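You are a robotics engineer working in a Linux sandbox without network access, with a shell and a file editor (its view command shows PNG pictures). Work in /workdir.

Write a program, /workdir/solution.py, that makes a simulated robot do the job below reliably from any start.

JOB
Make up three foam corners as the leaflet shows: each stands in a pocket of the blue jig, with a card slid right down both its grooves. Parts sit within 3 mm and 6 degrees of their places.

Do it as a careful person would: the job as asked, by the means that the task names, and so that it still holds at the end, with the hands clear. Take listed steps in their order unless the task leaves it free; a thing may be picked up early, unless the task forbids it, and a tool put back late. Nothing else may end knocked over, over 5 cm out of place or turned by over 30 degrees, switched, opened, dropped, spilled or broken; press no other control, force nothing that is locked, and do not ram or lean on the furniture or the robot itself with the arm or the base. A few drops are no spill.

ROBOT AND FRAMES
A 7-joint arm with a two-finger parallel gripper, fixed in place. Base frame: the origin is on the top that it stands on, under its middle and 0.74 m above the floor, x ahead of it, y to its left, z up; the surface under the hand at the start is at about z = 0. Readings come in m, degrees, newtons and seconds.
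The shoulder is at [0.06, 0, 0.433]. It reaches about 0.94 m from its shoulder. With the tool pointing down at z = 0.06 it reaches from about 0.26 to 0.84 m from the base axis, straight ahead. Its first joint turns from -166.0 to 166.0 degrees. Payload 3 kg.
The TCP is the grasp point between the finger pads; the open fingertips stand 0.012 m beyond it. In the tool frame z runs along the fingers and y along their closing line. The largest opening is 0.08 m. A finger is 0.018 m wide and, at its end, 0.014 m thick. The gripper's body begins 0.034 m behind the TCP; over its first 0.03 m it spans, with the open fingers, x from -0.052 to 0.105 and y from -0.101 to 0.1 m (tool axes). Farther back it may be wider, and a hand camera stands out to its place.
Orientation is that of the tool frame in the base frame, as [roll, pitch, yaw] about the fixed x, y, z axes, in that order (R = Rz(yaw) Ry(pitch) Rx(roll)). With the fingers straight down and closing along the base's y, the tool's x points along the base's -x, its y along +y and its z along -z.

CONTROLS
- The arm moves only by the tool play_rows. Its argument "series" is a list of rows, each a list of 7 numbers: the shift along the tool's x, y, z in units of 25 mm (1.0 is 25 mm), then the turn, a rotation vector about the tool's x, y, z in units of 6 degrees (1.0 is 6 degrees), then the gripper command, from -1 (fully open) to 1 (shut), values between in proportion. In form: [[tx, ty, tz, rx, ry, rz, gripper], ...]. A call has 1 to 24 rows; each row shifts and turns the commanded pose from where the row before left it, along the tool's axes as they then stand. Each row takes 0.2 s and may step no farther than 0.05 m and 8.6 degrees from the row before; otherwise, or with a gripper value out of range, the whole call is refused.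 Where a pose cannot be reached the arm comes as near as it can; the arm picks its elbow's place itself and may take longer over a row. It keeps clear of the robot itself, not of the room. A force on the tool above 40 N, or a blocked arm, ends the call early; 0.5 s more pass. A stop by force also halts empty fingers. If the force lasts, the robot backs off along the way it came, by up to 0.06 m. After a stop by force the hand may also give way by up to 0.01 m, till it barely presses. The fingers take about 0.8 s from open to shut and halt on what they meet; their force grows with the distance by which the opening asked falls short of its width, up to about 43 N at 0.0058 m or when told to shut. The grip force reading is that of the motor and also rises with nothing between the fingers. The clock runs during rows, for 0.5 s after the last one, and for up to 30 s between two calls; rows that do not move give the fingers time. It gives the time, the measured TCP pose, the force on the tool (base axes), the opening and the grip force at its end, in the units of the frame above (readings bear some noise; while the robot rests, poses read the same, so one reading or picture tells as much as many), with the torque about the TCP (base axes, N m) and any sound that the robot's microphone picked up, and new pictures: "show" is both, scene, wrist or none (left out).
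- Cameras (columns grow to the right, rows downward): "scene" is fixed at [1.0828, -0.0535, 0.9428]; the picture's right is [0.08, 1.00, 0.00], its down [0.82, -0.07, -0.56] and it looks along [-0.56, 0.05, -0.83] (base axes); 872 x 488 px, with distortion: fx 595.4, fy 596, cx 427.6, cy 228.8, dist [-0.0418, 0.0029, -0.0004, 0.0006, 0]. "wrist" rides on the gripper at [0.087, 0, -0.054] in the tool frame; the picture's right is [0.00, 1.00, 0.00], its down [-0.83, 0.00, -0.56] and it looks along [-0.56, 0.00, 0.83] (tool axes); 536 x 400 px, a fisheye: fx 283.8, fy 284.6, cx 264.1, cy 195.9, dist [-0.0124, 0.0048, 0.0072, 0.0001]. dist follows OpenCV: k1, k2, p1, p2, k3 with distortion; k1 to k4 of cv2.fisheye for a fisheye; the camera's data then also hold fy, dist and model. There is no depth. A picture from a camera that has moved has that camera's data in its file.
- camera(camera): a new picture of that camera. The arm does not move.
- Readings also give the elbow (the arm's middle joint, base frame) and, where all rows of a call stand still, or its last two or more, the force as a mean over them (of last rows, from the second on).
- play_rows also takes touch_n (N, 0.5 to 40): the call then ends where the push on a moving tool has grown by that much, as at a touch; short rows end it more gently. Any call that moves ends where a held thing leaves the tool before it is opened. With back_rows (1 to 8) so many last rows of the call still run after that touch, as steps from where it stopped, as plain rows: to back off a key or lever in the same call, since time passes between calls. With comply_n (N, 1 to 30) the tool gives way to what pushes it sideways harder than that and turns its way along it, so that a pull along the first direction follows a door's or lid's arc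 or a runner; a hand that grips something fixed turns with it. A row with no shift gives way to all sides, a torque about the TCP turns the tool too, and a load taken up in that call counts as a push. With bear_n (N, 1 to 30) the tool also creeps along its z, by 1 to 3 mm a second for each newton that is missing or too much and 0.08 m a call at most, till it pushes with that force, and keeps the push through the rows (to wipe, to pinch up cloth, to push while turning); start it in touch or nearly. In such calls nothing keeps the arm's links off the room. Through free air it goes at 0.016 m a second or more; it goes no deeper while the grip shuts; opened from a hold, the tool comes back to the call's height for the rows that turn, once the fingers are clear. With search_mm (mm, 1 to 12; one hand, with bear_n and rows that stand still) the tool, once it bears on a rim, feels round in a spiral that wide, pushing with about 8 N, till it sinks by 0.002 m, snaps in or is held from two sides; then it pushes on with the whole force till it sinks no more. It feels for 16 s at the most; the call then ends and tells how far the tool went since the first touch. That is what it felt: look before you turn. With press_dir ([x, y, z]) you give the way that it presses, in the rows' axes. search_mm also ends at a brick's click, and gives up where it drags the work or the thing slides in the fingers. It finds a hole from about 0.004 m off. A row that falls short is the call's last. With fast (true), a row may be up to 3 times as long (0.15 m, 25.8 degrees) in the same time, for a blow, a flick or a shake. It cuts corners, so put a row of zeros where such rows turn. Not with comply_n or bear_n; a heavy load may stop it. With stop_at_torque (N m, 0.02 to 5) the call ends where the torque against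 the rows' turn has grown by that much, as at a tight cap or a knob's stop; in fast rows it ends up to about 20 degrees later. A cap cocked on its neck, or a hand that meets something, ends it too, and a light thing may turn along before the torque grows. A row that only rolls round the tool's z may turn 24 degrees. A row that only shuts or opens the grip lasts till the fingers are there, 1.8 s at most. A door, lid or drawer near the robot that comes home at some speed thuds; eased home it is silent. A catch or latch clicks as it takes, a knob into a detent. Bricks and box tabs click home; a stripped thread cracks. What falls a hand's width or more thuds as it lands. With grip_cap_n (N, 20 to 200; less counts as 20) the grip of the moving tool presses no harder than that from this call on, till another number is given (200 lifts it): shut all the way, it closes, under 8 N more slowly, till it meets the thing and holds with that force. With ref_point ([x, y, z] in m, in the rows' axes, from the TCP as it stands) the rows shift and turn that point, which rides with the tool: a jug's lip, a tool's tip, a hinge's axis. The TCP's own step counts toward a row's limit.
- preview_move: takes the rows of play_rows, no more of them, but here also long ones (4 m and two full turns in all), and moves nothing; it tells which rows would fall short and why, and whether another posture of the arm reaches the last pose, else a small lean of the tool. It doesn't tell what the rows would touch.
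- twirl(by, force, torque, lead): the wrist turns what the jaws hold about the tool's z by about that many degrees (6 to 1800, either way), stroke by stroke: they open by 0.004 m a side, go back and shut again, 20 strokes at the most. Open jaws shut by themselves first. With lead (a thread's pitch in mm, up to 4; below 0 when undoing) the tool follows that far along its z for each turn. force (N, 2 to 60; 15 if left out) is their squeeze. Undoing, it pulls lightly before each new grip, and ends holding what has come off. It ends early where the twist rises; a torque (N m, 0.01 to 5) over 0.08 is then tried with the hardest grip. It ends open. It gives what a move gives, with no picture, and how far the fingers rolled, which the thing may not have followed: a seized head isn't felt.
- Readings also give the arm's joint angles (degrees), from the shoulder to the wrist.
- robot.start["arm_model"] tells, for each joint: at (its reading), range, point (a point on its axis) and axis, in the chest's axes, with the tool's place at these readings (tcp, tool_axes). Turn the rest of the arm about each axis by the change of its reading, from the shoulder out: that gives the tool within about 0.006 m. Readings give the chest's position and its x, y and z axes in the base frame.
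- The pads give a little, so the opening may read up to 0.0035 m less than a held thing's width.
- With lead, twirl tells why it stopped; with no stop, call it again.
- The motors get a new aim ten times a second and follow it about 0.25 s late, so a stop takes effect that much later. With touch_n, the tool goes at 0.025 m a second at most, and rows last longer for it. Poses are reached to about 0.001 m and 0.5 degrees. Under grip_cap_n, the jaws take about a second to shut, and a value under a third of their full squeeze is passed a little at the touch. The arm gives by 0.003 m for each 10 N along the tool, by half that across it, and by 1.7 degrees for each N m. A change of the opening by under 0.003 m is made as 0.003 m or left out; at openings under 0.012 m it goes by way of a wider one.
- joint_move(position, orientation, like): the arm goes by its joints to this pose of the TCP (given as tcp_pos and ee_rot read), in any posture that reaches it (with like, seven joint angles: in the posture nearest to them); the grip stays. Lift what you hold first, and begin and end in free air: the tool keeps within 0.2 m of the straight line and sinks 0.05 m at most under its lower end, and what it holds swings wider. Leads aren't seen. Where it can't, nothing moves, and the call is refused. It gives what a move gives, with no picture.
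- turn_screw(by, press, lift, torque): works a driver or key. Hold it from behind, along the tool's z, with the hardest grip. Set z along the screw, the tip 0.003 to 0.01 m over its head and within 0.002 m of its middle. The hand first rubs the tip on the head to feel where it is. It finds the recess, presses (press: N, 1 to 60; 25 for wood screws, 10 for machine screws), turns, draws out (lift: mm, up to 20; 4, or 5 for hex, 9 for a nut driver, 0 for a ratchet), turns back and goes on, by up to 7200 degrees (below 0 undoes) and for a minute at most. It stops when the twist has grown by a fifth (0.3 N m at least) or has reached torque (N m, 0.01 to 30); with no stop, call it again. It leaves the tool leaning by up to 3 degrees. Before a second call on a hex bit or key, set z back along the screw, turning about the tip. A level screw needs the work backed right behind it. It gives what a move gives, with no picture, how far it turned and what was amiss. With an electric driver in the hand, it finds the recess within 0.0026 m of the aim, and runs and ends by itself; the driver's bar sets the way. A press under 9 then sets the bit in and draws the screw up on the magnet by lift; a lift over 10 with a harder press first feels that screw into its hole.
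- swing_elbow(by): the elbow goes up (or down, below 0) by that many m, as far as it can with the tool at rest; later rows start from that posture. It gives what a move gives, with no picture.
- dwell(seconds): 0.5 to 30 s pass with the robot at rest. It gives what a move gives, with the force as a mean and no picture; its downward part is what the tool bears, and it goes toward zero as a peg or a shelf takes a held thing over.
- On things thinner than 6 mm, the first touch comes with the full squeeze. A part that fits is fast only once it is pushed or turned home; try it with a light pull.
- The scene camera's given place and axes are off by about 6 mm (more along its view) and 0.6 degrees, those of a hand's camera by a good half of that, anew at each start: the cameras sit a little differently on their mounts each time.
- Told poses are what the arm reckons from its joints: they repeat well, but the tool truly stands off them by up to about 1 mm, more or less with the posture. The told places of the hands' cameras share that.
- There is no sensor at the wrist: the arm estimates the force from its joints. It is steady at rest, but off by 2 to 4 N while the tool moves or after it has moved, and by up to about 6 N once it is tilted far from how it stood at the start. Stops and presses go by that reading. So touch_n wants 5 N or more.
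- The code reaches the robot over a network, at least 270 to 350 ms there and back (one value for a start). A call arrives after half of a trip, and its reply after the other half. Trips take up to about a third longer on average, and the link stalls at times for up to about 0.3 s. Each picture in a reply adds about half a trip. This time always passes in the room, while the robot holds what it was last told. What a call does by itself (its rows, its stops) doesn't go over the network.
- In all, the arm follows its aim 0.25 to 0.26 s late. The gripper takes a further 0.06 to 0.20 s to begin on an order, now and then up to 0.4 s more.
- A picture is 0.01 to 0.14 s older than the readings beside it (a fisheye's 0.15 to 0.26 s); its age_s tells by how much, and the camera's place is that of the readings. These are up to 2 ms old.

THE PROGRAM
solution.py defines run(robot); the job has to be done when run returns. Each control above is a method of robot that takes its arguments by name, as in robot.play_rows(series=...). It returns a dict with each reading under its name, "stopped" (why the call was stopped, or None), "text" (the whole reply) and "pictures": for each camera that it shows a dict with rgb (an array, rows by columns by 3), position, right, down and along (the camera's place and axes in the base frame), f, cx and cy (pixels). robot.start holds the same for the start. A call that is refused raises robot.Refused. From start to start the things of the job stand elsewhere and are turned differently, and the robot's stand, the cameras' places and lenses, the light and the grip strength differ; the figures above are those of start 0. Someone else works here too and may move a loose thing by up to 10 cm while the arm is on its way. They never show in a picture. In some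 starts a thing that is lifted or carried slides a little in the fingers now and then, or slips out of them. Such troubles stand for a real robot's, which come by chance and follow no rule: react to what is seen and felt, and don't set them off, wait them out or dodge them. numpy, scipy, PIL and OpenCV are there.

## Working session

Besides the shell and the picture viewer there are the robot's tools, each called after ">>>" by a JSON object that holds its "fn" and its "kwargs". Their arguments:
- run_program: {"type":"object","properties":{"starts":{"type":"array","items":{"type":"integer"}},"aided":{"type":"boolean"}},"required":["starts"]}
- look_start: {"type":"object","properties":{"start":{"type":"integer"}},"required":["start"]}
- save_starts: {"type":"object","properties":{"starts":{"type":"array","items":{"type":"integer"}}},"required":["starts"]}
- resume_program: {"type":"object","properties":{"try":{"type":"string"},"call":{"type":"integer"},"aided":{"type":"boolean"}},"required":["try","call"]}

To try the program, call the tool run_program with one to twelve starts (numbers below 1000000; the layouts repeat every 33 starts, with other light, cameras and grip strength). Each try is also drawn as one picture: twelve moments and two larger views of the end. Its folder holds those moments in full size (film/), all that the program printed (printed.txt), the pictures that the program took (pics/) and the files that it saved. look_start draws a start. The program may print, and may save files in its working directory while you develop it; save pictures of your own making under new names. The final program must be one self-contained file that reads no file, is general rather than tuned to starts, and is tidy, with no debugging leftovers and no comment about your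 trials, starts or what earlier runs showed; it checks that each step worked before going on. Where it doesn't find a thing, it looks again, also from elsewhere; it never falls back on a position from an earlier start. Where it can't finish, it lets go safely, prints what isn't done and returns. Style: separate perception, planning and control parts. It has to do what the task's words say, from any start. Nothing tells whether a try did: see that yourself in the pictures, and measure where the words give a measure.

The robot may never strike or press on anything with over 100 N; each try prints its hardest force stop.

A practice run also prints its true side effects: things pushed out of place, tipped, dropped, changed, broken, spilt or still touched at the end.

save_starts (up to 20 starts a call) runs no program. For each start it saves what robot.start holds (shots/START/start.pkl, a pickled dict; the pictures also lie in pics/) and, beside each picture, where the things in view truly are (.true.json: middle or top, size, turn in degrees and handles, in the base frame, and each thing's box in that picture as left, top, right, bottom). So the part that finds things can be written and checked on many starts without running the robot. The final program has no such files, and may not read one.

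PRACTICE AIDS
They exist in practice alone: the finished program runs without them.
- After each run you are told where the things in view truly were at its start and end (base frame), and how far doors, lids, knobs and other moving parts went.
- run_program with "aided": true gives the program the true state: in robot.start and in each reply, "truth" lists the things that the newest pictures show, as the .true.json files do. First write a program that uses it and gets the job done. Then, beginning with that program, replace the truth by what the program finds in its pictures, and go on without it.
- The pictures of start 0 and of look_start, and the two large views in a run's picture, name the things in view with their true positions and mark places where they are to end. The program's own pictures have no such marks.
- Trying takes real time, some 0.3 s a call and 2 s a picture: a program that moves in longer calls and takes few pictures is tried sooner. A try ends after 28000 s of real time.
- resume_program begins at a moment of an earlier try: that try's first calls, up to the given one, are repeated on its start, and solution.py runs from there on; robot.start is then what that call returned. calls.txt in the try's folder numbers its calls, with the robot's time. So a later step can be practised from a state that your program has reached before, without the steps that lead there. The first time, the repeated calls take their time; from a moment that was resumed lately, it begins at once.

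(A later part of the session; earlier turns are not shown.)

```bash
cd /workdir && cat src/a_head.py && cat src/d_stray.py
```

```text
"""Make up three foam corners: stand each in a pocket of the jig and slide a card down both its grooves.

The parts of this file, each of which builds on those before it:
  Geometry     poses, and the shapes of the things and of the hand
  Perception   finds the things by fitting those shapes to the edges and colours in pictures
  Planning     works out grips, ways and places without moving the robot
  Control      moves the arm and takes pictures
  Tracking     looks about and keeps what is known of where the things are
  The job      its steps, each with a check of its outcome, and what to do after a setback

Lengths are in metres and angles in degrees. A pose is a 4 x 4 matrix, in the base frame unless said otherwise.
A thing or part is a pair (shape, pose). A foam corner is called "foam" in names, to tell it from a shape's corners.
"""
import contextlib
import heapq
import itertools

import cv2
import numpy as np
from scipy.ndimage import gaussian_filter
from scipy.optimize import least_squares
from scipy.spatial.transform import Rotation
from scipy.stats import siegelslopes

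MM = 0.001
UP = np.array([0.0, 0.0, 1.0])


class Trouble(Exception):
    """A step of the job could not be done."""


class DeadEnd(Trouble):
    """A step of the job could not be done, and trying it again at once is of no use."""


# ======================================================================================
# Geometry
# ======================================================================================

# ---- Poses ---------------------------------------------------------------------------

def turn(axis, degrees):
    return Rotation.from_rotvec(np.radians(degrees) * np.asarray(axis, float)).as_matrix()


def make_pose(position=(0, 0, 0), axes=np.eye(3)):
    pose = np.eye(4)
    pose[:3, :3], pose[:3, 3] = axes, position
    return pose


def level_pose(x, y, z, yaw=0.0):
    return make_pose((x, y, z), turn(UP, yaw))


def inverse(pose):
    return make_pose(-pose[:3, :3].T @ pose[:3, 3], pose[:3, :3].T)


def transform(pose, points):
    return np.asarray(points) @ pose[:3, :3].T + pose[:3, 3]


def turn_about(point, axis, degrees):
    return make_pose(point, turn(axis, degrees)) @ make_pose(-point)


def shifted(pose, offset):
    return make_pose(pose[:3, 3] + offset, pose[:3, :3])


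def backed_off(tool, distance):
    return tool @ make_pose((0, 0, -distance))


def at_height(pose, height):
    return shifted(pose, (height - pose[2, 3]) * UP)


def step_pose(step):
    """The pose of a step [x, y, z, rotation vector in degrees]."""
    return make_pose(step[:3], Rotation.from_rotvec(step[3:], degrees=True).as_matrix())


def step_between(first, second):
    """The step, in the axes of the first pose, that leads to the second."""
    change = inverse(first) @ second
    return np.r_[change[:3, 3], Rotation.from_matrix(change[:3, :3]).as_rotvec(degrees=True)]


def apart(first, second):
    """Distance and angle between two poses."""
    step = step_between(first, second)
    return np.linalg.norm(step[:3]), np.linalg.norm(step[3:])


def yaw_of(pose):
    return np.degrees(np.arctan2(pose[1, 0] - pose[0, 1], pose[0, 0] + pose[1, 1]))


def angle_between(first, second):
    return np.degrees(np.arctan2(np.linalg.norm(np.cross(first, second)), np.dot(first, second)))


def tilt_of(pose):
    return angle_between(pose[:3, 2], UP)


def lean_of(tool):
    return angle_between(tool[:3, 2], -UP)


def unit(vectors):
    return vectors / np.linalg.norm(vectors, axis=-1, keepdims=True)


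def levelled(pose):
    """The level pose on the table under a pose."""
    return level_pose(*pose[:2, 3], 0, yaw_of(pose))


def around(pose, radius):
    """A square area of the table: its least and its greatest x and y."""
    return pose[:2, 3] + np.array([[-radius], [radius]])


def hull_of(points):
    """The outline, seen from above, round some points."""
    return cv2.convexHull(np.float32(points)[:, :2].copy())[:, 0]


def depth_within(points, position):
    """How far, seen from above, a position lies within the outline round some points (below 0 outside)."""
    return cv2.pointPolygonTest(hull_of(points), position[:2].tolist(), True)


# ---- Shapes --------------------------------------------------------------------------

FAR = 0.04  # gaps wider than this aren't told apart


def prism(outline, low, high):
    """An upright convex prism from measures in millimetres, its outline made anticlockwise."""
    outline = np.array(outline, float) * MM
    following = np.roll(outline, -1, axis=0)
    if np.sum(outline[:, 0] * following[:, 1] - outline[:, 1] * following[:, 0]) < 0:
        outline = outline[::-1]
    return outline, low * MM, high * MM


def box(x0, x1, y0, y1, z0, z1):
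    return prism([(x0, y0), (x1, y0), (x1, y1), (x0, y1)], z0, z1)


class Solid:
    """A rigid shape made of prisms, with points along its outer edges and over its faces."""

    def __init__(self, prisms, colours=None, edge_gap=3 * MM, skin_gap=8 * MM):
        self.prisms = prisms
        self.hulls = [self._planes(*p) for p in prisms]
        self.corners = np.array([[*xy, z] for outline, *levels in prisms for xy in outline for z in levels])
        self.size = np.ptp(self.corners, axis=0)
        self.middle = self.corners.min(axis=0) + self.size / 2
        self.edge_points, self.edge_ways, self.edge_faces = self._edges(np.broadcast_to(edge_gap, len(prisms)))
        self.skin, self.skin_normals, owners = self._skin(skin_gap)
        self.skin_colours = np.array(colours or [""] * len(prisms))[owners]

    @staticmethod
    def _planes(outline, low, high):
        sides = np.roll(outline, -1, axis=0) - outline
        normals = unit(np.c_[sides[:, 1], -sides[:, 0], np.zeros(len(sides))])
        return np.vstack([normals, UP, -UP]), np.r_[(normals[:, :2] * outline).sum(axis=1), high, -low]

    def _edges(self, gaps):
        """Points along the outer edges, the ways of those edges, and the normals of the two faces at each."""
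        found = []
        for (outline, low, high), (normals, _), gap in zip(self.prisms, self.hulls, gaps):
            for i, (a, b) in enumerate(zip(outline, np.roll(outline, -1, axis=0))):
                for start, end, other in (([*a, high], [*b, high], UP), ([*a, low], [*b, low], -UP),
                                          ([*a, low], [*a, high], normals[(i - 1) % len(outline)])):
                    span = np.subtract(end, start)
                    count = max(1, round(np.linalg.norm(span) / gap))
                    found += [(start + span * (k + 0.5) / count, unit(span), normals[i], other)
                              for k in range(count)]
        points, ways, first, second = (np.array(column) for column in zip(*found))
        free = np.ones(len(points), bool)
        for one, other in ((first, second), (second, first)):
            free &= self.distance(points + 0.3 * MM * one - 0.1 * MM * other) > 0
        return points[free], ways[free], np.stack([first, second], axis=1)[free]

    def _skin(self, gap):
        """Points over the outer faces, their normals, and the prisms that they belong to."""
        def spread(length):
            count = max(1, round(length / gap))
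            return (np.arange(count) + 0.5) / count * length

        found = []
        for owner, ((outline, low, high), (normals, limits)) in enumerate(zip(self.prisms, self.hulls)):
            for a, b, normal in zip(outline, np.roll(outline, -1, axis=0), normals):
                found += [([*(a + unit(b - a) * s), low + h], normal, owner)
                          for s in spread(np.linalg.norm(b - a)) for h in spread(high - low)]
            axes = np.array([unit(outline[1] - outline[0]), -normals[0, :2]])
            flat = outline @ axes.T
            for offset in itertools.product(*(spread(size) for size in np.ptp(flat, axis=0))):
                xy = (flat.min(axis=0) + offset) @ axes
                if np.all(normals[:-2, :2] @ xy < limits[:-2]):
                    found += [([*xy, high], UP, owner), ([*xy, low], -UP, owner)]
        points, normals, owners = (np.array(column) for column in zip(*found))
        free = self.distance(points + 0.3 * MM * normals) > 0
        return points[free], normals[free], owners[free]

    def distance(self, points):
        """How far points lie outside the shape (below 0 inside)."""
        return np.min([(points @ normals.T - limits).max(axis=1) for normals, limits in self.hulls], axis=0)

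    def nearest(self, points):
        """How near the nearest of some points comes to the shape, but FAR at the most."""
        near = np.all(np.abs(points - self.middle) < self.size / 2 + FAR, axis=1)
        return self.distance(points[near]).min(initial=FAR)

    def hides(self, points, eye, margin=-0.05 * MM):
        """Which points the shape, grown by the margin, hides from the eye."""
        hidden = np.zeros(len(points), bool)
        sight = eye - points
        for normals, limits in self.hulls:
            rate = sight @ normals.T
            rate[np.abs(rate) < 1e-12] = 1e-12
            crossing = (limits + margin - points @ normals.T) / rate
            enter = np.where(rate < 0, crossing, 0).max(axis=1)
            leave = np.where(rate > 0, crossing, 1).min(axis=1)
            hidden |= np.maximum(enter, 0) < np.minimum(leave, 1)
        return hidden


def foam_shape():
    """Origin under the middle; wall 0 runs along x at +y, wall 1 along y at -x."""
    def from_apex(outline, low, high):
        return prism([(u - 45, 45 - v) for u, v in outline], low, high)

    def block(u0, u1, v0, v1, low, high):
        return from_apex([(u0, v0), (u1, v0), (u1, v1), (u0, v1)], low, high)

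    wall_and_lip = [(0, 90, 0, 20, 0, 100), (84, 90, 20, 24.8, 18, 92), (76, 90, 24.8, 29.5, 18, 92)]
    prisms = [block(*b) for b in wall_and_lip] + [block(*b[2:4], *b[:2], *b[4:]) for b in wall_and_lip]
    prisms += [block(20, 30, 20, 30, 18, 92), block(24.8, 36, 24.8, 36, 18, 92),
               from_apex([(0, 0), (90, 0), (90, 29.5), (29.5, 90), (0, 90)], 0, 18)]
    return Solid(prisms, ["white"] * len(prisms))


def jig_shape():
    """Origin under the middle; a blue plate with three fences round each pocket."""
    prisms = [box(-172.5, 172.5, -60, 60, 0, 14)]
    along, across = unit(np.array([1.0, 1.0])), unit(np.array([1.0, -1.0]))
    for x in (-113, 0, 113):
        bar = [np.array([x, 0]) + along * a + across * b
               for a, b in ((-30.5, 27.4), (30.5, 27.4), (30.5, 34.4), (-30.5, 34.4))]
        prisms += [box(x - 50.7, x - 43.7, -44.3, 42.7, 14, 30), box(x - 42.7, x + 44.3, 43.7, 50.7, 14, 30),
                   prism(bar, 14, 26)]
    return Solid(prisms, ["blue"] + ["wood"] * 9, edge_gap=4 * MM)


def stand_shape():
    """Origin under the middle; a plate with a pair of rails for each card."""
    prisms = [box(-85, 85, -85, 85, 0, 6)]
    for x, y in itertools.product((-42, 42), (-55, 0, 55)):
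        prisms += [box(x - 19, x + 19, y + side * 1.4, y + side * 8.4, 6, 24) for side in (-1, 1)]
    return Solid(prisms, ["wood"] * len(prisms), edge_gap=[3 * MM] + [12 * MM] * (len(prisms) - 1))


def finger_shape(side):
    """One finger in the tool's frame, with the jaws shut."""
    return Solid([box(-9, 9, 0, side * 14, -10, 12), box(-10, 10, side * 4, side * 20, -20, -10),
                  box(-11, 11, side * 8, side * 27, -36, -20)], edge_gap=5 * MM)


FOAM = foam_shape()
JIG = jig_shape()
STAND = stand_shape()
CARD = Solid([box(-25.5, 25.5, -1, 1, 0, 82)], ["kraft"])
LEAFLET = Solid([box(-210, 210, 0, 2, 0, 300)], ["pale"], 6 * MM, 20 * MM)
LEAFLET_BERTH = Solid([box(-230, 230, -18, 120, *levels) for levels in itertools.pairwise((0, 25, 50, 70, 320))],
                      edge_gap=0.04, skin_gap=0.2)
FINGERS = {side: finger_shape(side) for side in (-1, 1)}
PALM = Solid([box(-21, 21, -101, 101, -60, -34), box(-32, 32, -103, 103, -125, -60)], edge_gap=8 * MM)
HAND_FITTINGS = Solid([box(-52, -20, -20, 20, -95, -50), box(72, 116, -20, 20, -90, -42),
                       box(30, 75, -10, 10, -112, -62), box(-55, 55, -55, 55, -270, -125)], edge_gap=8 * MM)
ROBOT_BODY = [(Solid([box(-150, 150, -220, 220, 0, 106)], edge_gap=0.2, skin_gap=0.2), np.eye(4))]

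FINGERTIP = 12 * MM  # how far the fingers reach beyond the grasp point
RAIL_HEIGHT = 18 * MM
FOAM_HEIGHT, CARD_HEIGHT, CARD_WIDTH = 100 * MM, 82 * MM, 51 * MM
WALL, WALL_AND_LIP = 20 * MM, 29.5 * MM  # a wall's thickness, and the same at its end
LIP_BEGINS = 76 * MM  # from the apex along a wall
APEX_FOOT = np.array([-45, 45, 0]) * MM
APEX = unit(APEX_FOOT)
WALL_WAYS = np.array([[1.0, 0, 0], [0, -1.0, 0]])
CARD_OUTLINE = np.array([[-25.5, 0, 0], [25.5, 0, 0], [25.5, 0, 82], [-25.5, 0, 82]]) * MM
LEAFLET_LEAN = turn([1, 0, 0], -30)
WORKSPACE = np.array([[-0.25, -0.85], [1.1, 0.85]])

# Where a corner stands in the jig's frame, and a card in a corner's and in the stand's frame.
POCKETS = [level_pose((x + 3.1) * MM, -3.1 * MM, 14 * MM) for x in (-113, 0, 113)]
GROOVES = [level_pose(12 * MM, 22.6 * MM, 18 * MM), level_pose(-22.6 * MM, -12 * MM, 18 * MM, 90)]
SLOTS = [level_pose(x * MM, y * MM, 6 * MM) for x, y in itertools.product((-42, 42), (-55, 0, 55))]


# ---- Shapes at poses -----------------------------------------------------------------

def placed(pose, parts):
    return [(solid, pose @ place) for solid, place in parts]


def cards_in(stand, slots):
    return [(CARD, stand @ SLOTS[i]) for i in slots]


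def hand_parts(tool, opening):
    """The parts of the hand that its camera can see."""
    fingers = [(finger, tool @ make_pose((0, side * opening / 2, 0))) for side, finger in FINGERS.items()]
    return [(PALM, tool), *fingers]


def whole_hand(tool, opening):
    return hand_parts(tool, opening) + [(HAND_FITTINGS, tool)]


def tall(things):
    """The things that reach higher than a carried corner's underside."""
    return [thing for thing in things if thing[0] not in (JIG, STAND)]


def points_of(parts):
    return np.vstack([transform(pose, points) for solid, pose in parts for points in (solid.edge_points, solid.skin)])


def gap_from(points, things):
    return min([solid.nearest(transform(inverse(pose), points)) for solid, pose in things], default=FAR)


def gap(parts, things):
    """The least gap between some parts and some things, both lists of (shape, pose)."""
    return gap_from(points_of(parts), things)


def lowest(solid, pose):
    return transform(pose, solid.corners)[:, 2].min()


def clearance(parts, things):
    """The least gap between some parts and the things or the table."""
    return min(gap(parts, things), *(lowest(*part) - 6 * MM for part in parts))


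def footing(card):
    """A level pose on the table under a card's middle, with its y along the card."""
    return level_pose(*transform(card, CARD.middle)[:2], 0, np.degrees(np.arctan2(-card[0, 2], card[1, 2])))


# ---- Taking up a stray card ----------------------------------------------------------

SCOOP_OPENING, SCOOP_ANGLES = 28 * MM, (30, 35, 40, 45)
< truncated lines 363-515 >
...                     if gap_from(points * [1, 1, 0] + length * way + MM * UP, things) > 8 * MM), None)
        snag, block = snags(card, way, relief)
        if needed is None or block < 0.03:
            continue
        goal = shifted(frame, needed * way)
        if edge.margin(goal) < 0.03 or reach.radius(goal) < min(reach.radius(frame), INNER_RADIUS):
            continue
        cost, length = needed + 0.1 * (snag < needed) + 0.25 * (block < needed), min(needed, snag + 0.03, block - 0.01)
        along, across, up = transform(inverse(frame), rim_facing(card, -way)).T
        for height, aside in itertools.product(SHOVE_HEIGHTS, np.arange(-32, 33, 4) * MM):
            met = (np.abs(across - aside) < 8 * MM) & (up < height + 0.025)
            if met.any():
                start = frame @ level_pose(along[met].min() - 0.022, aside, height + FINGERTIP)
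                skims = height < 0.02 and abs(height - SKIM - relief.under(start[:3, 3])) < MM
                overlap = up[met].max() - height + (SKIM if skims else -5 * MM)
                if overlap > -MM:
                    options.append((cost + 3 * abs(aside) + height + 0.15 * (overlap < MM / 2), start, length, skims))
    options.sort(key=lambda option: option[0])
    for (_, start, length, skims), yaw in itertools.product(options, (90, 0, 30, 60, 120, 150)):
        way = [start @ make_pose((x, 0, 0), turn(UP, yaw) @ HAND_DOWN) for x in np.arange(0, length + 0.015, 0.01)]
        if (hand_has_room([way[0], shifted(way[0], 0.02 * UP)], 0, [(CARD, card)], edge)
                and (way := finger_way(reach, way, 0, edge, things))):
            yield grounded(way, edge) if skims else way, 0.0


def pushed_places(tips, half_length, half_width):
    """Where a card comes to, step by step, as the slippery corners of the fingertips push its edge at -x.

    It ends where they come near an end of that edge.
    """
    place = np.eye(4)
    for corners in tips:
        for _ in range(8):
            local = transform(inverse(place), corners)
            ahead, aside, _ = local[local[:, 0].argmax()]
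            give = max(ahead + half_length, 0) / (1 + (aside / CARD_SWAY) ** 2)
            place = place @ level_pose(give, 0, 0, -np.degrees(give * aside / CARD_SWAY ** 2))
        if ahead > -half_length - MM and abs(aside) > half_width:
            return
        yield place


def make_push(side, opening, skew, aside, bend, lean, steps):
    """A push on one side of a lying card: the tool's poses and the card's places, in the frame of the card's footing.

    The fingers stand askew to the edge, meet it a part of its half off its middle, and turn by the bend at each step.
    The hand leans forward, over the card.
    """
    half_length, half_width = np.roll([CARD_WIDTH / 2, CARD_HEIGHT / 2], side // 90)
    tips = np.array([[x, y * (opening / 2 + 10 * MM), 0] for x in (-9 * MM, 9 * MM) for y in (-1, 1)])
    tips = transform(level_pose(0, 0, 0, skew), tips + 4 * MM * np.sign(tips) * [0, not opening, 0])
    lead = tips[tips[:, 0] > tips[:, 0].max() - MM].mean(axis=0)
    start = make_pose([-half_length - 8 * MM, aside * half_width, 0] - lead)
    step = level_pose(0, 0, 0, bend / 2) @ level_pose(PUSH_STEP, 0, 0, bend / 2)
    poses = [level_pose(PUSH_STEP * min(count, 2), 0, 0) @ np.linalg.matrix_power(step, max(count - 2, 0)) @ start
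             for count in range(steps)]
    places = list(pushed_places([transform(pose, tips) for pose in poses], half_length, half_width - 4 * MM))
    frame, hand = level_pose(0, 0, 0, side), make_pose((FINGERTIP + SKIM) * UP, turn(UP, skew) @ HAND_DOWN)
    leaning = turn_about(lead + SKIM * UP, [0, 1, 0], lean) @ hand
    return frame @ poses[:len(places)] @ leaning, frame @ places @ inverse(frame), opening


class Pushes:
    """All the pushes on a lying card, by both fingertips, straight on or round a bend, or by the shut fingers.

    Their steps stand one after another in the arrays, those of each push from one of the starts on.
    """

    def __init__(self):
        kinds = [(CARD_OPENING, 0, 0, bend, lean, 36) for lean in (0, 15) for bend in (0, 1.5, -1.5, 3, -3)]
        kinds += [(0.0, 90, 0, 0, 0, 36)] + [(0.0, skew, aside, 0, lean, 12) for lean in (0, 15)
                                             for aside in (0, 0.45, -0.45) for skew in range(0, 180, 15 + lean)]
        tools, places, self.openings = zip(*(make_push(side, *kind) for kind in kinds for side in range(0, 360, 90)))
        counts = np.array([len(poses) for poses in tools])
        self.starts, self.tools, self.places = np.cumsum(counts) - counts, np.vstack(tools), np.vstack(places)
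        self.ends = self.starts + counts
        hands = np.repeat([self._hand(opening) for opening in self.openings], counts, axis=0)
        self.hands = np.einsum("nij,nkj->nki", self.tools[:, :3, :3], hands) + self.tools[:, None, :3, 3]
        self.cards = np.array([transform(place, LYING_CARD) for place in self.places])

    @staticmethod
    def _hand(opening):
        """Points round the fingertips and the palm, and last four on its fittings for each way round of the hand."""
        tips = itertools.product((-11 * MM, 11 * MM), np.linspace(-1, 1, 3) * (opening / 2 + 16 * MM), [14 * MM])
        palm = itertools.product((-0.034, 0.034), np.linspace(-0.105, 0.105, 11), [-0.03])
        fittings = [(side * x, y, z) for side in (1, -1) for x, z in ((0.118, -0.04), (-0.054, -0.048))
                    for y in (-0.022, 0.022)]
        return [*tips, *palm, [0, 0.105, -0.03], [0, -0.105, -0.03], *fittings]

    def free(self, reach, place, edge, relief, tops):
        """The pushes from a place that are free of trouble for card and hand: the tool's poses, opening, card's end."""
        hands, cards, tools = transform(place, self.hands), transform(place, self.cards), place @ self.tools
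        ends, clear = place @ self.places, relief.under(hands, tops) < hands[..., 2]
        radii = reach.wrist_radius(tools)
        free = clear[:, :-8].all(axis=1) & (radii > PUSH_RADII[0]) & (radii < PUSH_RADII[1])
        free &= np.all(relief.under(cards) <= relief.under(transform(place, LYING_CARD)), axis=1)
        free &= edge.inside(ends) > min(JUTTING - PUSH_STEP, edge.inside(place) - MM)
        towards_stop = tools[:, :3, 0] @ turn(UP, reach.roll_range.mean()) @ reach.outward(place)
        stops = self.starts
        for fittings, sign in ((slice(-8, -4), 1), (slice(-4, None), -1)):
            possible = free & clear[:, fittings].all(axis=1) & (sign * towards_stop < 0.8)
            blocked = np.r_[np.flatnonzero(~possible), len(free)]
            stops = np.maximum(stops, np.minimum(blocked[np.searchsorted(blocked, self.starts)], self.ends))
        return [(tools[start:last + 1], opening, ends[last])
                for start, stop, opening in zip(self.starts, stops, self.openings)
                for last in range(stop - 1, start + (2 if edge.inside(place) < 0.03 else 4), -3)]


def guided_pushes(place, jig, edge, relief):
    """Pushes of the shut fingers, off a card's middle for want of room, that slide it along a side of the jig."""
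    for quarter in range(0, 360, 90):
        frame, half_width = levelled(jig) @ level_pose(0, 0, 0, quarter), JIG.size[1 - quarter // 90 % 2] / 2
        card = inverse(frame) @ place
        along, across, _ = transform(card @ FACE_UP, CARD_RIM).T
        if abs(card[1, 3]) < half_width or np.abs(across).min() > half_width + 0.025:
            continue
        squared = level_pose(*card[:3, 3], 90 * round(yaw_of(card) / 90))
        for lane in card[1, 3] + np.sign(card[1, 3]) * np.array([0, 7, 14, 21]) * MM:
            first = along[np.abs(across - lane) < 0.015].min(initial=card[0, 3]) - 0.022
            hand, way = make_pose((first, lane, FINGERTIP + SKIM), turn(UP, 90) @ HAND_DOWN), []
            for length in np.arange(0, 0.4, PUSH_STEP):
                way.append(frame @ shifted(hand, [length, 0, 0]))
                end = frame @ shifted(squared, [max(length - 0.008, 0), 0, 0])
                if relief.under(transform(end, LYING_CARD)).any() or edge.inside(end) < JUTTING - PUSH_STEP:
                    break
                if length > 0.03 and (len(way) % 3 == 0 or edge.inside(end) < JUTTING):
                    yield np.array(way), 0.0, end


def juts_well(reach, place, edge, things):
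    """Whether a card that juts over the table's edge at a place, or a little less, could well be scooped up."""
    card = shifted(place, -3 * MM * edge.pose[:3, 1]) @ FACE_UP
    return (abs(place[:3, 1] @ edge.pose[:3, 1]) > 0.75
            and edge.span[0] + 0.04 < edge.along(place) < edge.span[1] - 0.04
            and any(scoops(reach, card, END_HOLDS, edge, things, 0.022)))


def is_new(way, futile):
    """Whether a way leads in another direction than those of some others."""
    directions = [unit((poses[-1] - poses[0])[:2, 3]) for poses in (way, *futile)]
    return all(directions[0] @ other < 0.9 for other in directions[1:])


def push_costs(reach, pushes, edge, relief):
    """A push costs 1; more by shut or leaning fingers, and where it leaves the card close to a thing or the robot."""
    ends = np.array([end for _, _, end in pushes])
    kinds = np.array([1 + 0.3 * (not opening) + 0.3 * (way[0, 2, 2] > -0.99) for way, opening, _ in pushes])
    rims = np.einsum("nij,kj->nki", ends[:, :3, :3], LYING_CARD) + ends[:, None, :3, 3]
    rooms = np.minimum(relief.under(rims, relief.rooms).min(axis=1),
                       np.linalg.norm(ends[:, :2, 3] - reach.shoulder[:2], axis=1) - CARD_RADIUS + 0.015)
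    return kinds + 2 * np.maximum(1 - rooms / ROOMY, 0) * (edge.inside(ends) > JUTTING)


def plan_push(reach, card, futile, edge, things, relief, most):
    """The first of a cheap series of pushes by which a lying card comes to jut well; None if all cost over the most."""
    known, order, start = Pushes(), itertools.count(), footing(card)
    goals = (edge.pose @ level_pose(along, -0.01, 0, yaw) for along in np.arange(*edge.span, 0.03) for yaw in (-35, 35))
    routes = relief.routes([goal for goal in goals if juts_well(reach, goal, edge, things)], reach.shoulder,
                           min(reach.radius(start), CARD_RADIUS) - 0.02)
    queue, seen = [(0, next(order), 0, start, [])], set()
    while queue and len(seen) < MOST_PLACES:
        _, _, cost, place, series = heapq.heappop(queue)
        juts = edge.inside(place) < JUTTING
        key = (juts, *(place[:2, 3] // 0.015), yaw_of(place) % 180 // 12) if series else None
        if key in seen or (series and not juts and edge.margin(place) < 0.025):
            continue
        if len(series) == 1:
            way, opening = series[0]
            if not (way := is_new(way, futile) and finger_way(reach, [*way[:-1:2], way[-1]], opening, edge, things)):
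                continue
            series = [(grounded(way, edge), opening)]
        if series and juts and juts_well(reach, place, edge, things):
            return series[0]
        seen.add(key)
        pushes = known.free(reach, place, edge, relief, relief.wide_tops if series else relief.tops)
        if not series:
            pushes += guided_pushes(place, next(pose for solid, pose in things if solid is JIG), edge, relief)
        for (way, opening, end), more in zip(pushes, push_costs(reach, pushes, edge, relief) if pushes else []):
            total, left = cost + more, relief.under(end[:3, 3], routes)
            if total + left / 0.17 < most:
                heapq.heappush(queue, (total + left / 0.06, next(order), total, end, series + [(way, opening)]))
    return None


def plan_nudge(reach, card, futile, edge, things, most):
    """The fingers' next way and opening for a stray card, unlike some futile ways; None if there is none."""
    relief, flat = Relief(things), abs(card[2, 1]) > 0.97
    if not flat or relief.under(transform(footing(card), LYING_CARD)).any():
        shove = next((shove for shove in shoves(reach, card, edge, things, relief) if is_new(shove[0], futile)), None)
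        if shove or not flat or lowest(CARD, card) > SKIM:
            return shove
    return plan_push(reach, card, futile, edge, things, relief, most)


# ---- Righting a corner that lies like a roof, with its apex up -----------------------

HINGE = np.array([14.75, -14.75, 0]) * MM  # the middle of the floor's edge that it tips over
HOOK = np.array([-9, 9, 92]) * MM  # where the fingers lift it
SADDLE_OPENING = 66 * MM


def lies_like_a_roof(foam):
    return foam[2, :3] @ APEX > 0.9


def plan_tipping(reach, foam, edge, things, margin=0.0):
    """Poses of the shut fingers that slip under the ridge of a corner lying like a roof, and tip it onto its floor."""
    def tipped(angle):
        return foam @ turn_about(HINGE, np.cross(UP, APEX), angle)

    if edge.inside(tipped(90)) < 0.03 + margin or gap([(FOAM, tipped(80))], tall(things)) <= margin:
        return None
    for lean in (45, 35):
        tool = foam @ make_pose(HOOK, turn(np.cross(APEX, UP), lean) @ np.c_[-UP, np.cross(APEX, UP), -APEX])
        tool = tool @ make_pose((-11 * MM, 0, -3 * MM))
        way = [backed_off(tool, 0.035)] + [shifted(tool, transform(tipped(angle), HOOK) - transform(foam, HOOK))
                                           for angle in range(0, 64, 9)]
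        if (reach.allows(way, LEAST_SPARE + margin, 15 + 2 * margin / MM)
                and gap(whole_hand(way[0], 0), things) > margin and hand_has_room(way, 0, things, edge)):
            return way
    return None


def plan_saddle(reach, foam, edge, things):
    """Poses of fingers astride a corner's ridge that turn it, push it sideways and turn it so that it can be tipped."""
    ridge, along = transform(foam, APEX_FOOT + 45 * MM * UP), unit(foam[:3, 2] * [1, 1, 0])
    starts = [make_pose(ridge - (SADDLE_OPENING / 2 - FINGERTIP - MM) * UP, np.c_[way, np.cross(way, UP), -UP])
              for way in (along, -along)]
    twists, lengths = range(-120, 121, 30), (0, 0.04, -0.04, 0.08, -0.08, 0.13, -0.13)
    progress = np.clip(np.linspace(0, 3, 10)[:, None] - [0, 1, 2], 0, 1)
    for first, length, second in sorted(itertools.product(twists, lengths, twists),
                                        key=lambda move: np.abs(move) @ [1, 2 / MM, 1])[1:]:
        shift = length * turn(UP, first) @ np.cross(UP, along)
        changes = [shifted(turn_about(ridge, UP, a * first + c * second), b * shift) for a, b, c in progress]
        if (plan_tipping(reach, changes[-1] @ foam, edge, things, 10 * MM)
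                and all(gap([(FOAM, change @ foam)], things) > -4 * MM for change in changes)):
            for start in starts:
                way = [change @ start for change in changes]
                headings = [reach.split(pose)[1] for pose in way]
                if (reach.allows(way) and np.abs(np.diff(headings)).max() < 90
                        and hand_has_room(way, SADDLE_OPENING, tall(things), edge)):
                    return way[::3]
    return None
```

```bash
cd /workdir && sed -n 1,170p src/d_stray.py
```

```text
# ---- Taking up a stray card ----------------------------------------------------------

SCOOP_OPENING, SCOOP_ANGLES = 28 * MM, (30, 35, 40, 45)
HALF_TURN = level_pose(0, 0, 0, 180)
END_FOR_END = turn_about(CARD.middle, [0, 1, 0], 180)
FACE_UP = make_pose((0, -CARD_HEIGHT / 2, MM), turn([1, 0, 0], -90))
ON_SIDE = make_pose(CARD_WIDTH / 2 * UP, turn([0, 1, 0], 90)) @ make_pose(-CARD.middle)
END_HOLDS = [(np.eye(4), card_in_hand(CARD_GRIP_DEPTHS[0], slant)) for slant in (0, 22, 45, 55)]
SIDE_HOLDS = [(ON_SIDE, card_in_hand(CARD_GRIP_DEPTHS[0]) @ level_pose(aside * MM, 0, CARD_HEIGHT - CARD_WIDTH))
              for aside in (0, 12, -12, 24, -24)]


def stands_at(card, place):
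    """Whether a card stands at a place, whichever way round or up."""
    offset = transform(inverse(place), transform(card, CARD.middle)) - CARD.middle
    return np.all(np.abs(offset) < np.array([5, 2, 4]) * MM) and min(np.abs(np.diag(card.T @ place)[1:3])) > 0.99


def scoop_way(reach, lying, height, held, edge, things, stretch):
    """Ways of the tool to raise a lying card about the x of a frame, by its edge so far along z, and pinch it there."""
    steep = lying[2, 1] < 0.5
    slope = 90 if steep else np.degrees(np.arctan2(lying[2, 2], lying[2, 1]))
    if slope < -10 or (held[2, 2] > -0.99 and not steep):
        return
    rises = sorted({min(90 - slope, angle) for angle in SCOOP_ANGLES})
    for lead, rise in itertools.product((MM, 11 * MM)[:2 - steep], rises):
        raised = lying @ make_pose(axes=turn([1, 0, 0], -rise))
        stages = [(angle, -1.5 * MM) for angle in np.arange(0, rise - 12, 6)]
        shifts = [transform(lying, turn([1, 0, 0], -angle) @ UP * (height + room))
                  - transform(raised, [0, -SCOOP_OPENING / 2, height - lead * (1 - angle / rise)])
                  for angle, room in [(0, 5 * MM)] * bool(stages) + stages]
        for tool in sorted((raised @ flip @ inverse(held) for flip in (np.eye(4), HALF_TURN)),
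                           key=lambda pose: -reach.roll_spare(pose)):
            way = [shifted(tool, shift) for shift in shifts] + [tool]
            way.insert(0, backed_off(way[0], 0.03))
            if (lean_of(tool) < 70 and reach.allows(way, stretch, 10 + stretch / 2 / MM)
                    and hand_has_room(way[2::3] + way[:2] + way[-1:], SCOOP_OPENING, things, edge)):
                yield way


def scoops(reach, card, holds, edge, things, stretch=0.01):
    """Ways to take a stray card by a free edge, which one pad raises till it lies along the fingers.

    A hold is the card's pose in a frame under its lower edge, and that frame in the tool's.
    Each result is the tool's poses from the approach to the pinch, and the card in the tool's frame.
    """
    for stance, held in holds:
        frames = [pose @ inverse(stance) for pose in (card, card @ END_FOR_END)]
        for frame in sorted(frames, key=lambda frame: -frame[2, 2]):
            lying, height = frame if frame[2, 1] > 0 else frame @ HALF_TURN, 2 * transform(stance, CARD.middle)[2]
            for way in scoop_way(reach, lying, height, held, edge, things, stretch):
                yield way, held @ stance


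def plan_slot(reach, stand, slots, held, edge, things):
    """The first of some slots that a held card can be stood in, and the card's pose in the stand's frame; or None.

    A card that is held by its side is stood on its other side, where it can then be taken by an end.
    """
    upright = abs(held[2, 2]) > 0.3
    for slot in slots:
        places = [SLOTS[slot] @ flip @ (np.eye(4) if upright else ON_SIDE) for flip in (np.eye(4), HALF_TURN)]
        for place in sorted(places, key=lambda place: -reach.roll_spare(stand @ place @ inverse(held))):
            tool = stand @ place @ inverse(held)
            if (reach.allows([tool]) and hand_has_room([tool], 10 * MM, things, edge, 0.0)
                    and (upright or any(scoops(reach, stand @ place, END_HOLDS, edge, things, 0.02)))):
                return slot, place
    return None


# ---- Pushing a stray card to where it can be taken up --------------------------------

SKIM = 3 * MM  # fingertips planned so high over a surface are let down till they touch it
SHOVE_HEIGHTS = np.array([3, 9, 17, 27, 33, 46, 60]) * MM
JUTTING = 15 * MM  # a card whose middle lies nearer than this to the table's edge juts over it
PUSH_STEP, PUSH_RADII, MOST_PLACES = 5 * MM, (0.262, 0.755), 1200
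ROOMY = 45 * MM  # with this much room round a card the hand can push it almost any way
CARD_SWAY = 26 * MM  # a push this far off its middle turns a card as much as it slides it
CARD_RIM = np.linspace(CARD_OUTLINE, np.roll(CARD_OUTLINE, -1, axis=0), 8).reshape(-1, 3)
CARD_RIM_NORMALS = np.tile([-UP, [1, 0, 0], UP, [-1, 0, 0]], (8, 1))
LYING_CARD = transform(FACE_UP, CARD_RIM[np.arange(len(CARD_RIM)) % 8 < 4]) * [0.88, 0.92, 1]


class Relief:
    """Charts of the table: how high the things stand over each spot, and how far from them it lies."""

    CELL = 2 * MM

    def __init__(self, things):
        self.tops = np.zeros(self._cells(WORKSPACE[1])[::-1] + 1, np.float32)
        parts = [transform(pose, [[*xy, z] for xy in outline for z in levels])
                 for solid, pose in things + ROBOT_BODY for outline, *levels in solid.prisms]
        for corners in sorted(parts, key=lambda corners: corners[:, 2].max()):
            cv2.fillConvexPoly(self.tops, cv2.convexHull(self._cells(corners)), corners[:, 2].max())
        self.wide_tops = cv2.dilate(self.tops, cv2.getStructuringElement(cv2.MORPH_ELLIPSE, (5, 5)))
        self.rooms = cv2.distanceTransform(np.uint8(self.tops == 0), cv2.DIST_L2, 5) * self.CELL

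    def _cells(self, points):
        return np.int32((np.clip(points[..., :2], *WORKSPACE) - WORKSPACE[0]) / self.CELL + 0.5)

    def under(self, points, chart=None):
        cells = self._cells(points)
        return (self.tops if chart is None else chart)[cells[..., 1], cells[..., 0]]

    def routes(self, goals, centre, radius):
        """A chart of how far a card has to go, round the things and round a circle, to the nearest of some places."""
        free = np.uint8(self.rooms > CARD_WIDTH / 2 - 2 * self.CELL)
        cv2.circle(free, self._cells(centre).tolist(), int(radius / self.CELL), 0, -1)
        reached, lengths = np.zeros_like(free), np.full(free.shape, np.inf)
        for goal in goals:
            reached[tuple(self._cells(goal[:3, 3])[::-1])] = 1
        for length in np.arange(0, 0.8, 5 * self.CELL):
            lengths[(reached > 0) & np.isinf(lengths)] = length
            reached = cv2.dilate(reached, cv2.getStructuringElement(cv2.MORPH_ELLIPSE, (11, 11))) & free
        return lengths


def finger_way(reach, way, opening, edge, things):
    """Poses of the tool, turned either way round, along which the hand has room; None if it has none."""
    for flip in sorted((np.eye(4), HALF_TURN), key=lambda flip: -reach.roll_spare(way[0] @ flip)):
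        poses = [pose @ flip for pose in way]
        if (min(map(reach.wrist_radius, poses)) > PUSH_RADII[0] and reach.allows(poses)
                and hand_has_room(poses, opening, things, edge)):
            return poses
    return None


def grounded(way, edge):
    """A way that skims a surface, begun so low that the fingertips touch it; beyond the table, begun at its level."""
    return [shifted(way[0], (-2 * SKIM if edge.margin(way[0]) > 0 else MM / 2 - SKIM) * UP), *way[1:]]


def rim_facing(card, way):
    """Points on those of a card's edges that face a level direction; on all, if the card stands steeply across it."""
    return transform(card, CARD_RIM[(CARD_RIM_NORMALS @ card[:3, :3].T @ way > 0.15) | (abs(card[:3, 1] @ way) > 0.6)])


def snags(card, way, relief):
    """How far a card can slide till it comes over a thing, and till it runs into one."""
    leading, lengths = rim_facing(card, way), np.arange(-3, 250, 3) * MM
    tops = relief.under(leading + lengths[:, None, None] * way)
    rises = np.diff(tops, axis=0, prepend=tops[:1]) > MM
    return [lengths[met.any(axis=1)].min(initial=np.inf) for met in (rises, rises & (tops > leading[:, 2] + 1.5 * MM))]


def shoves(reach, card, edge, things, relief):
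    """Ways of the shut fingers that slide a card clear of the things, or a little way where it may snag on one."""
    points, middle = transform(card, CARD.edge_points), transform(card, CARD.middle)
    lines = [np.cross(card[:3, 1], UP) if abs(card[2, 1]) < 0.98 else card[:3, 0]]
    lines += [pose[:3, 0] for solid, pose in things if solid in (JIG, STAND)]
    options = []
    for line, quarter in itertools.product(lines, range(0, 360, 90)):
        frame = level_pose(*middle[:2], 0, np.degrees(np.arctan2(line[1], line[0])) + quarter)
        way = frame[:3, 0]
        needed = next((length for length in np.arange(0.03, 0.25, 0.01)
                       if gap_from(points * [1, 1, 0] + length * way + MM * UP, things) > 8 * MM), None)
        snag, block = snags(card, way, relief)
        if needed is None or block < 0.03:
            continue
        goal = shifted(frame, needed * way)
        if edge.margin(goal) < 0.03 or reach.radius(goal) < min(reach.radius(frame), INNER_RADIUS):
            continue
        cost, length = needed + 0.1 * (snag < needed) + 0.25 * (block < needed), min(needed, snag + 0.03, block - 0.01)
        along, across, up = transform(inverse(frame), rim_facing(card, -way)).T
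        for height, aside in itertools.product(SHOVE_HEIGHTS, np.arange(-32, 33, 4) * MM):
            met = (np.abs(across - aside) < 8 * MM) & (up < height + 0.025)
            if met.any():
                start = frame @ level_pose(along[met].min() - 0.022, aside, height + FINGERTIP)
                skims = height < 0.02 and abs(height - SKIM - relief.under(start[:3, 3])) < MM
```

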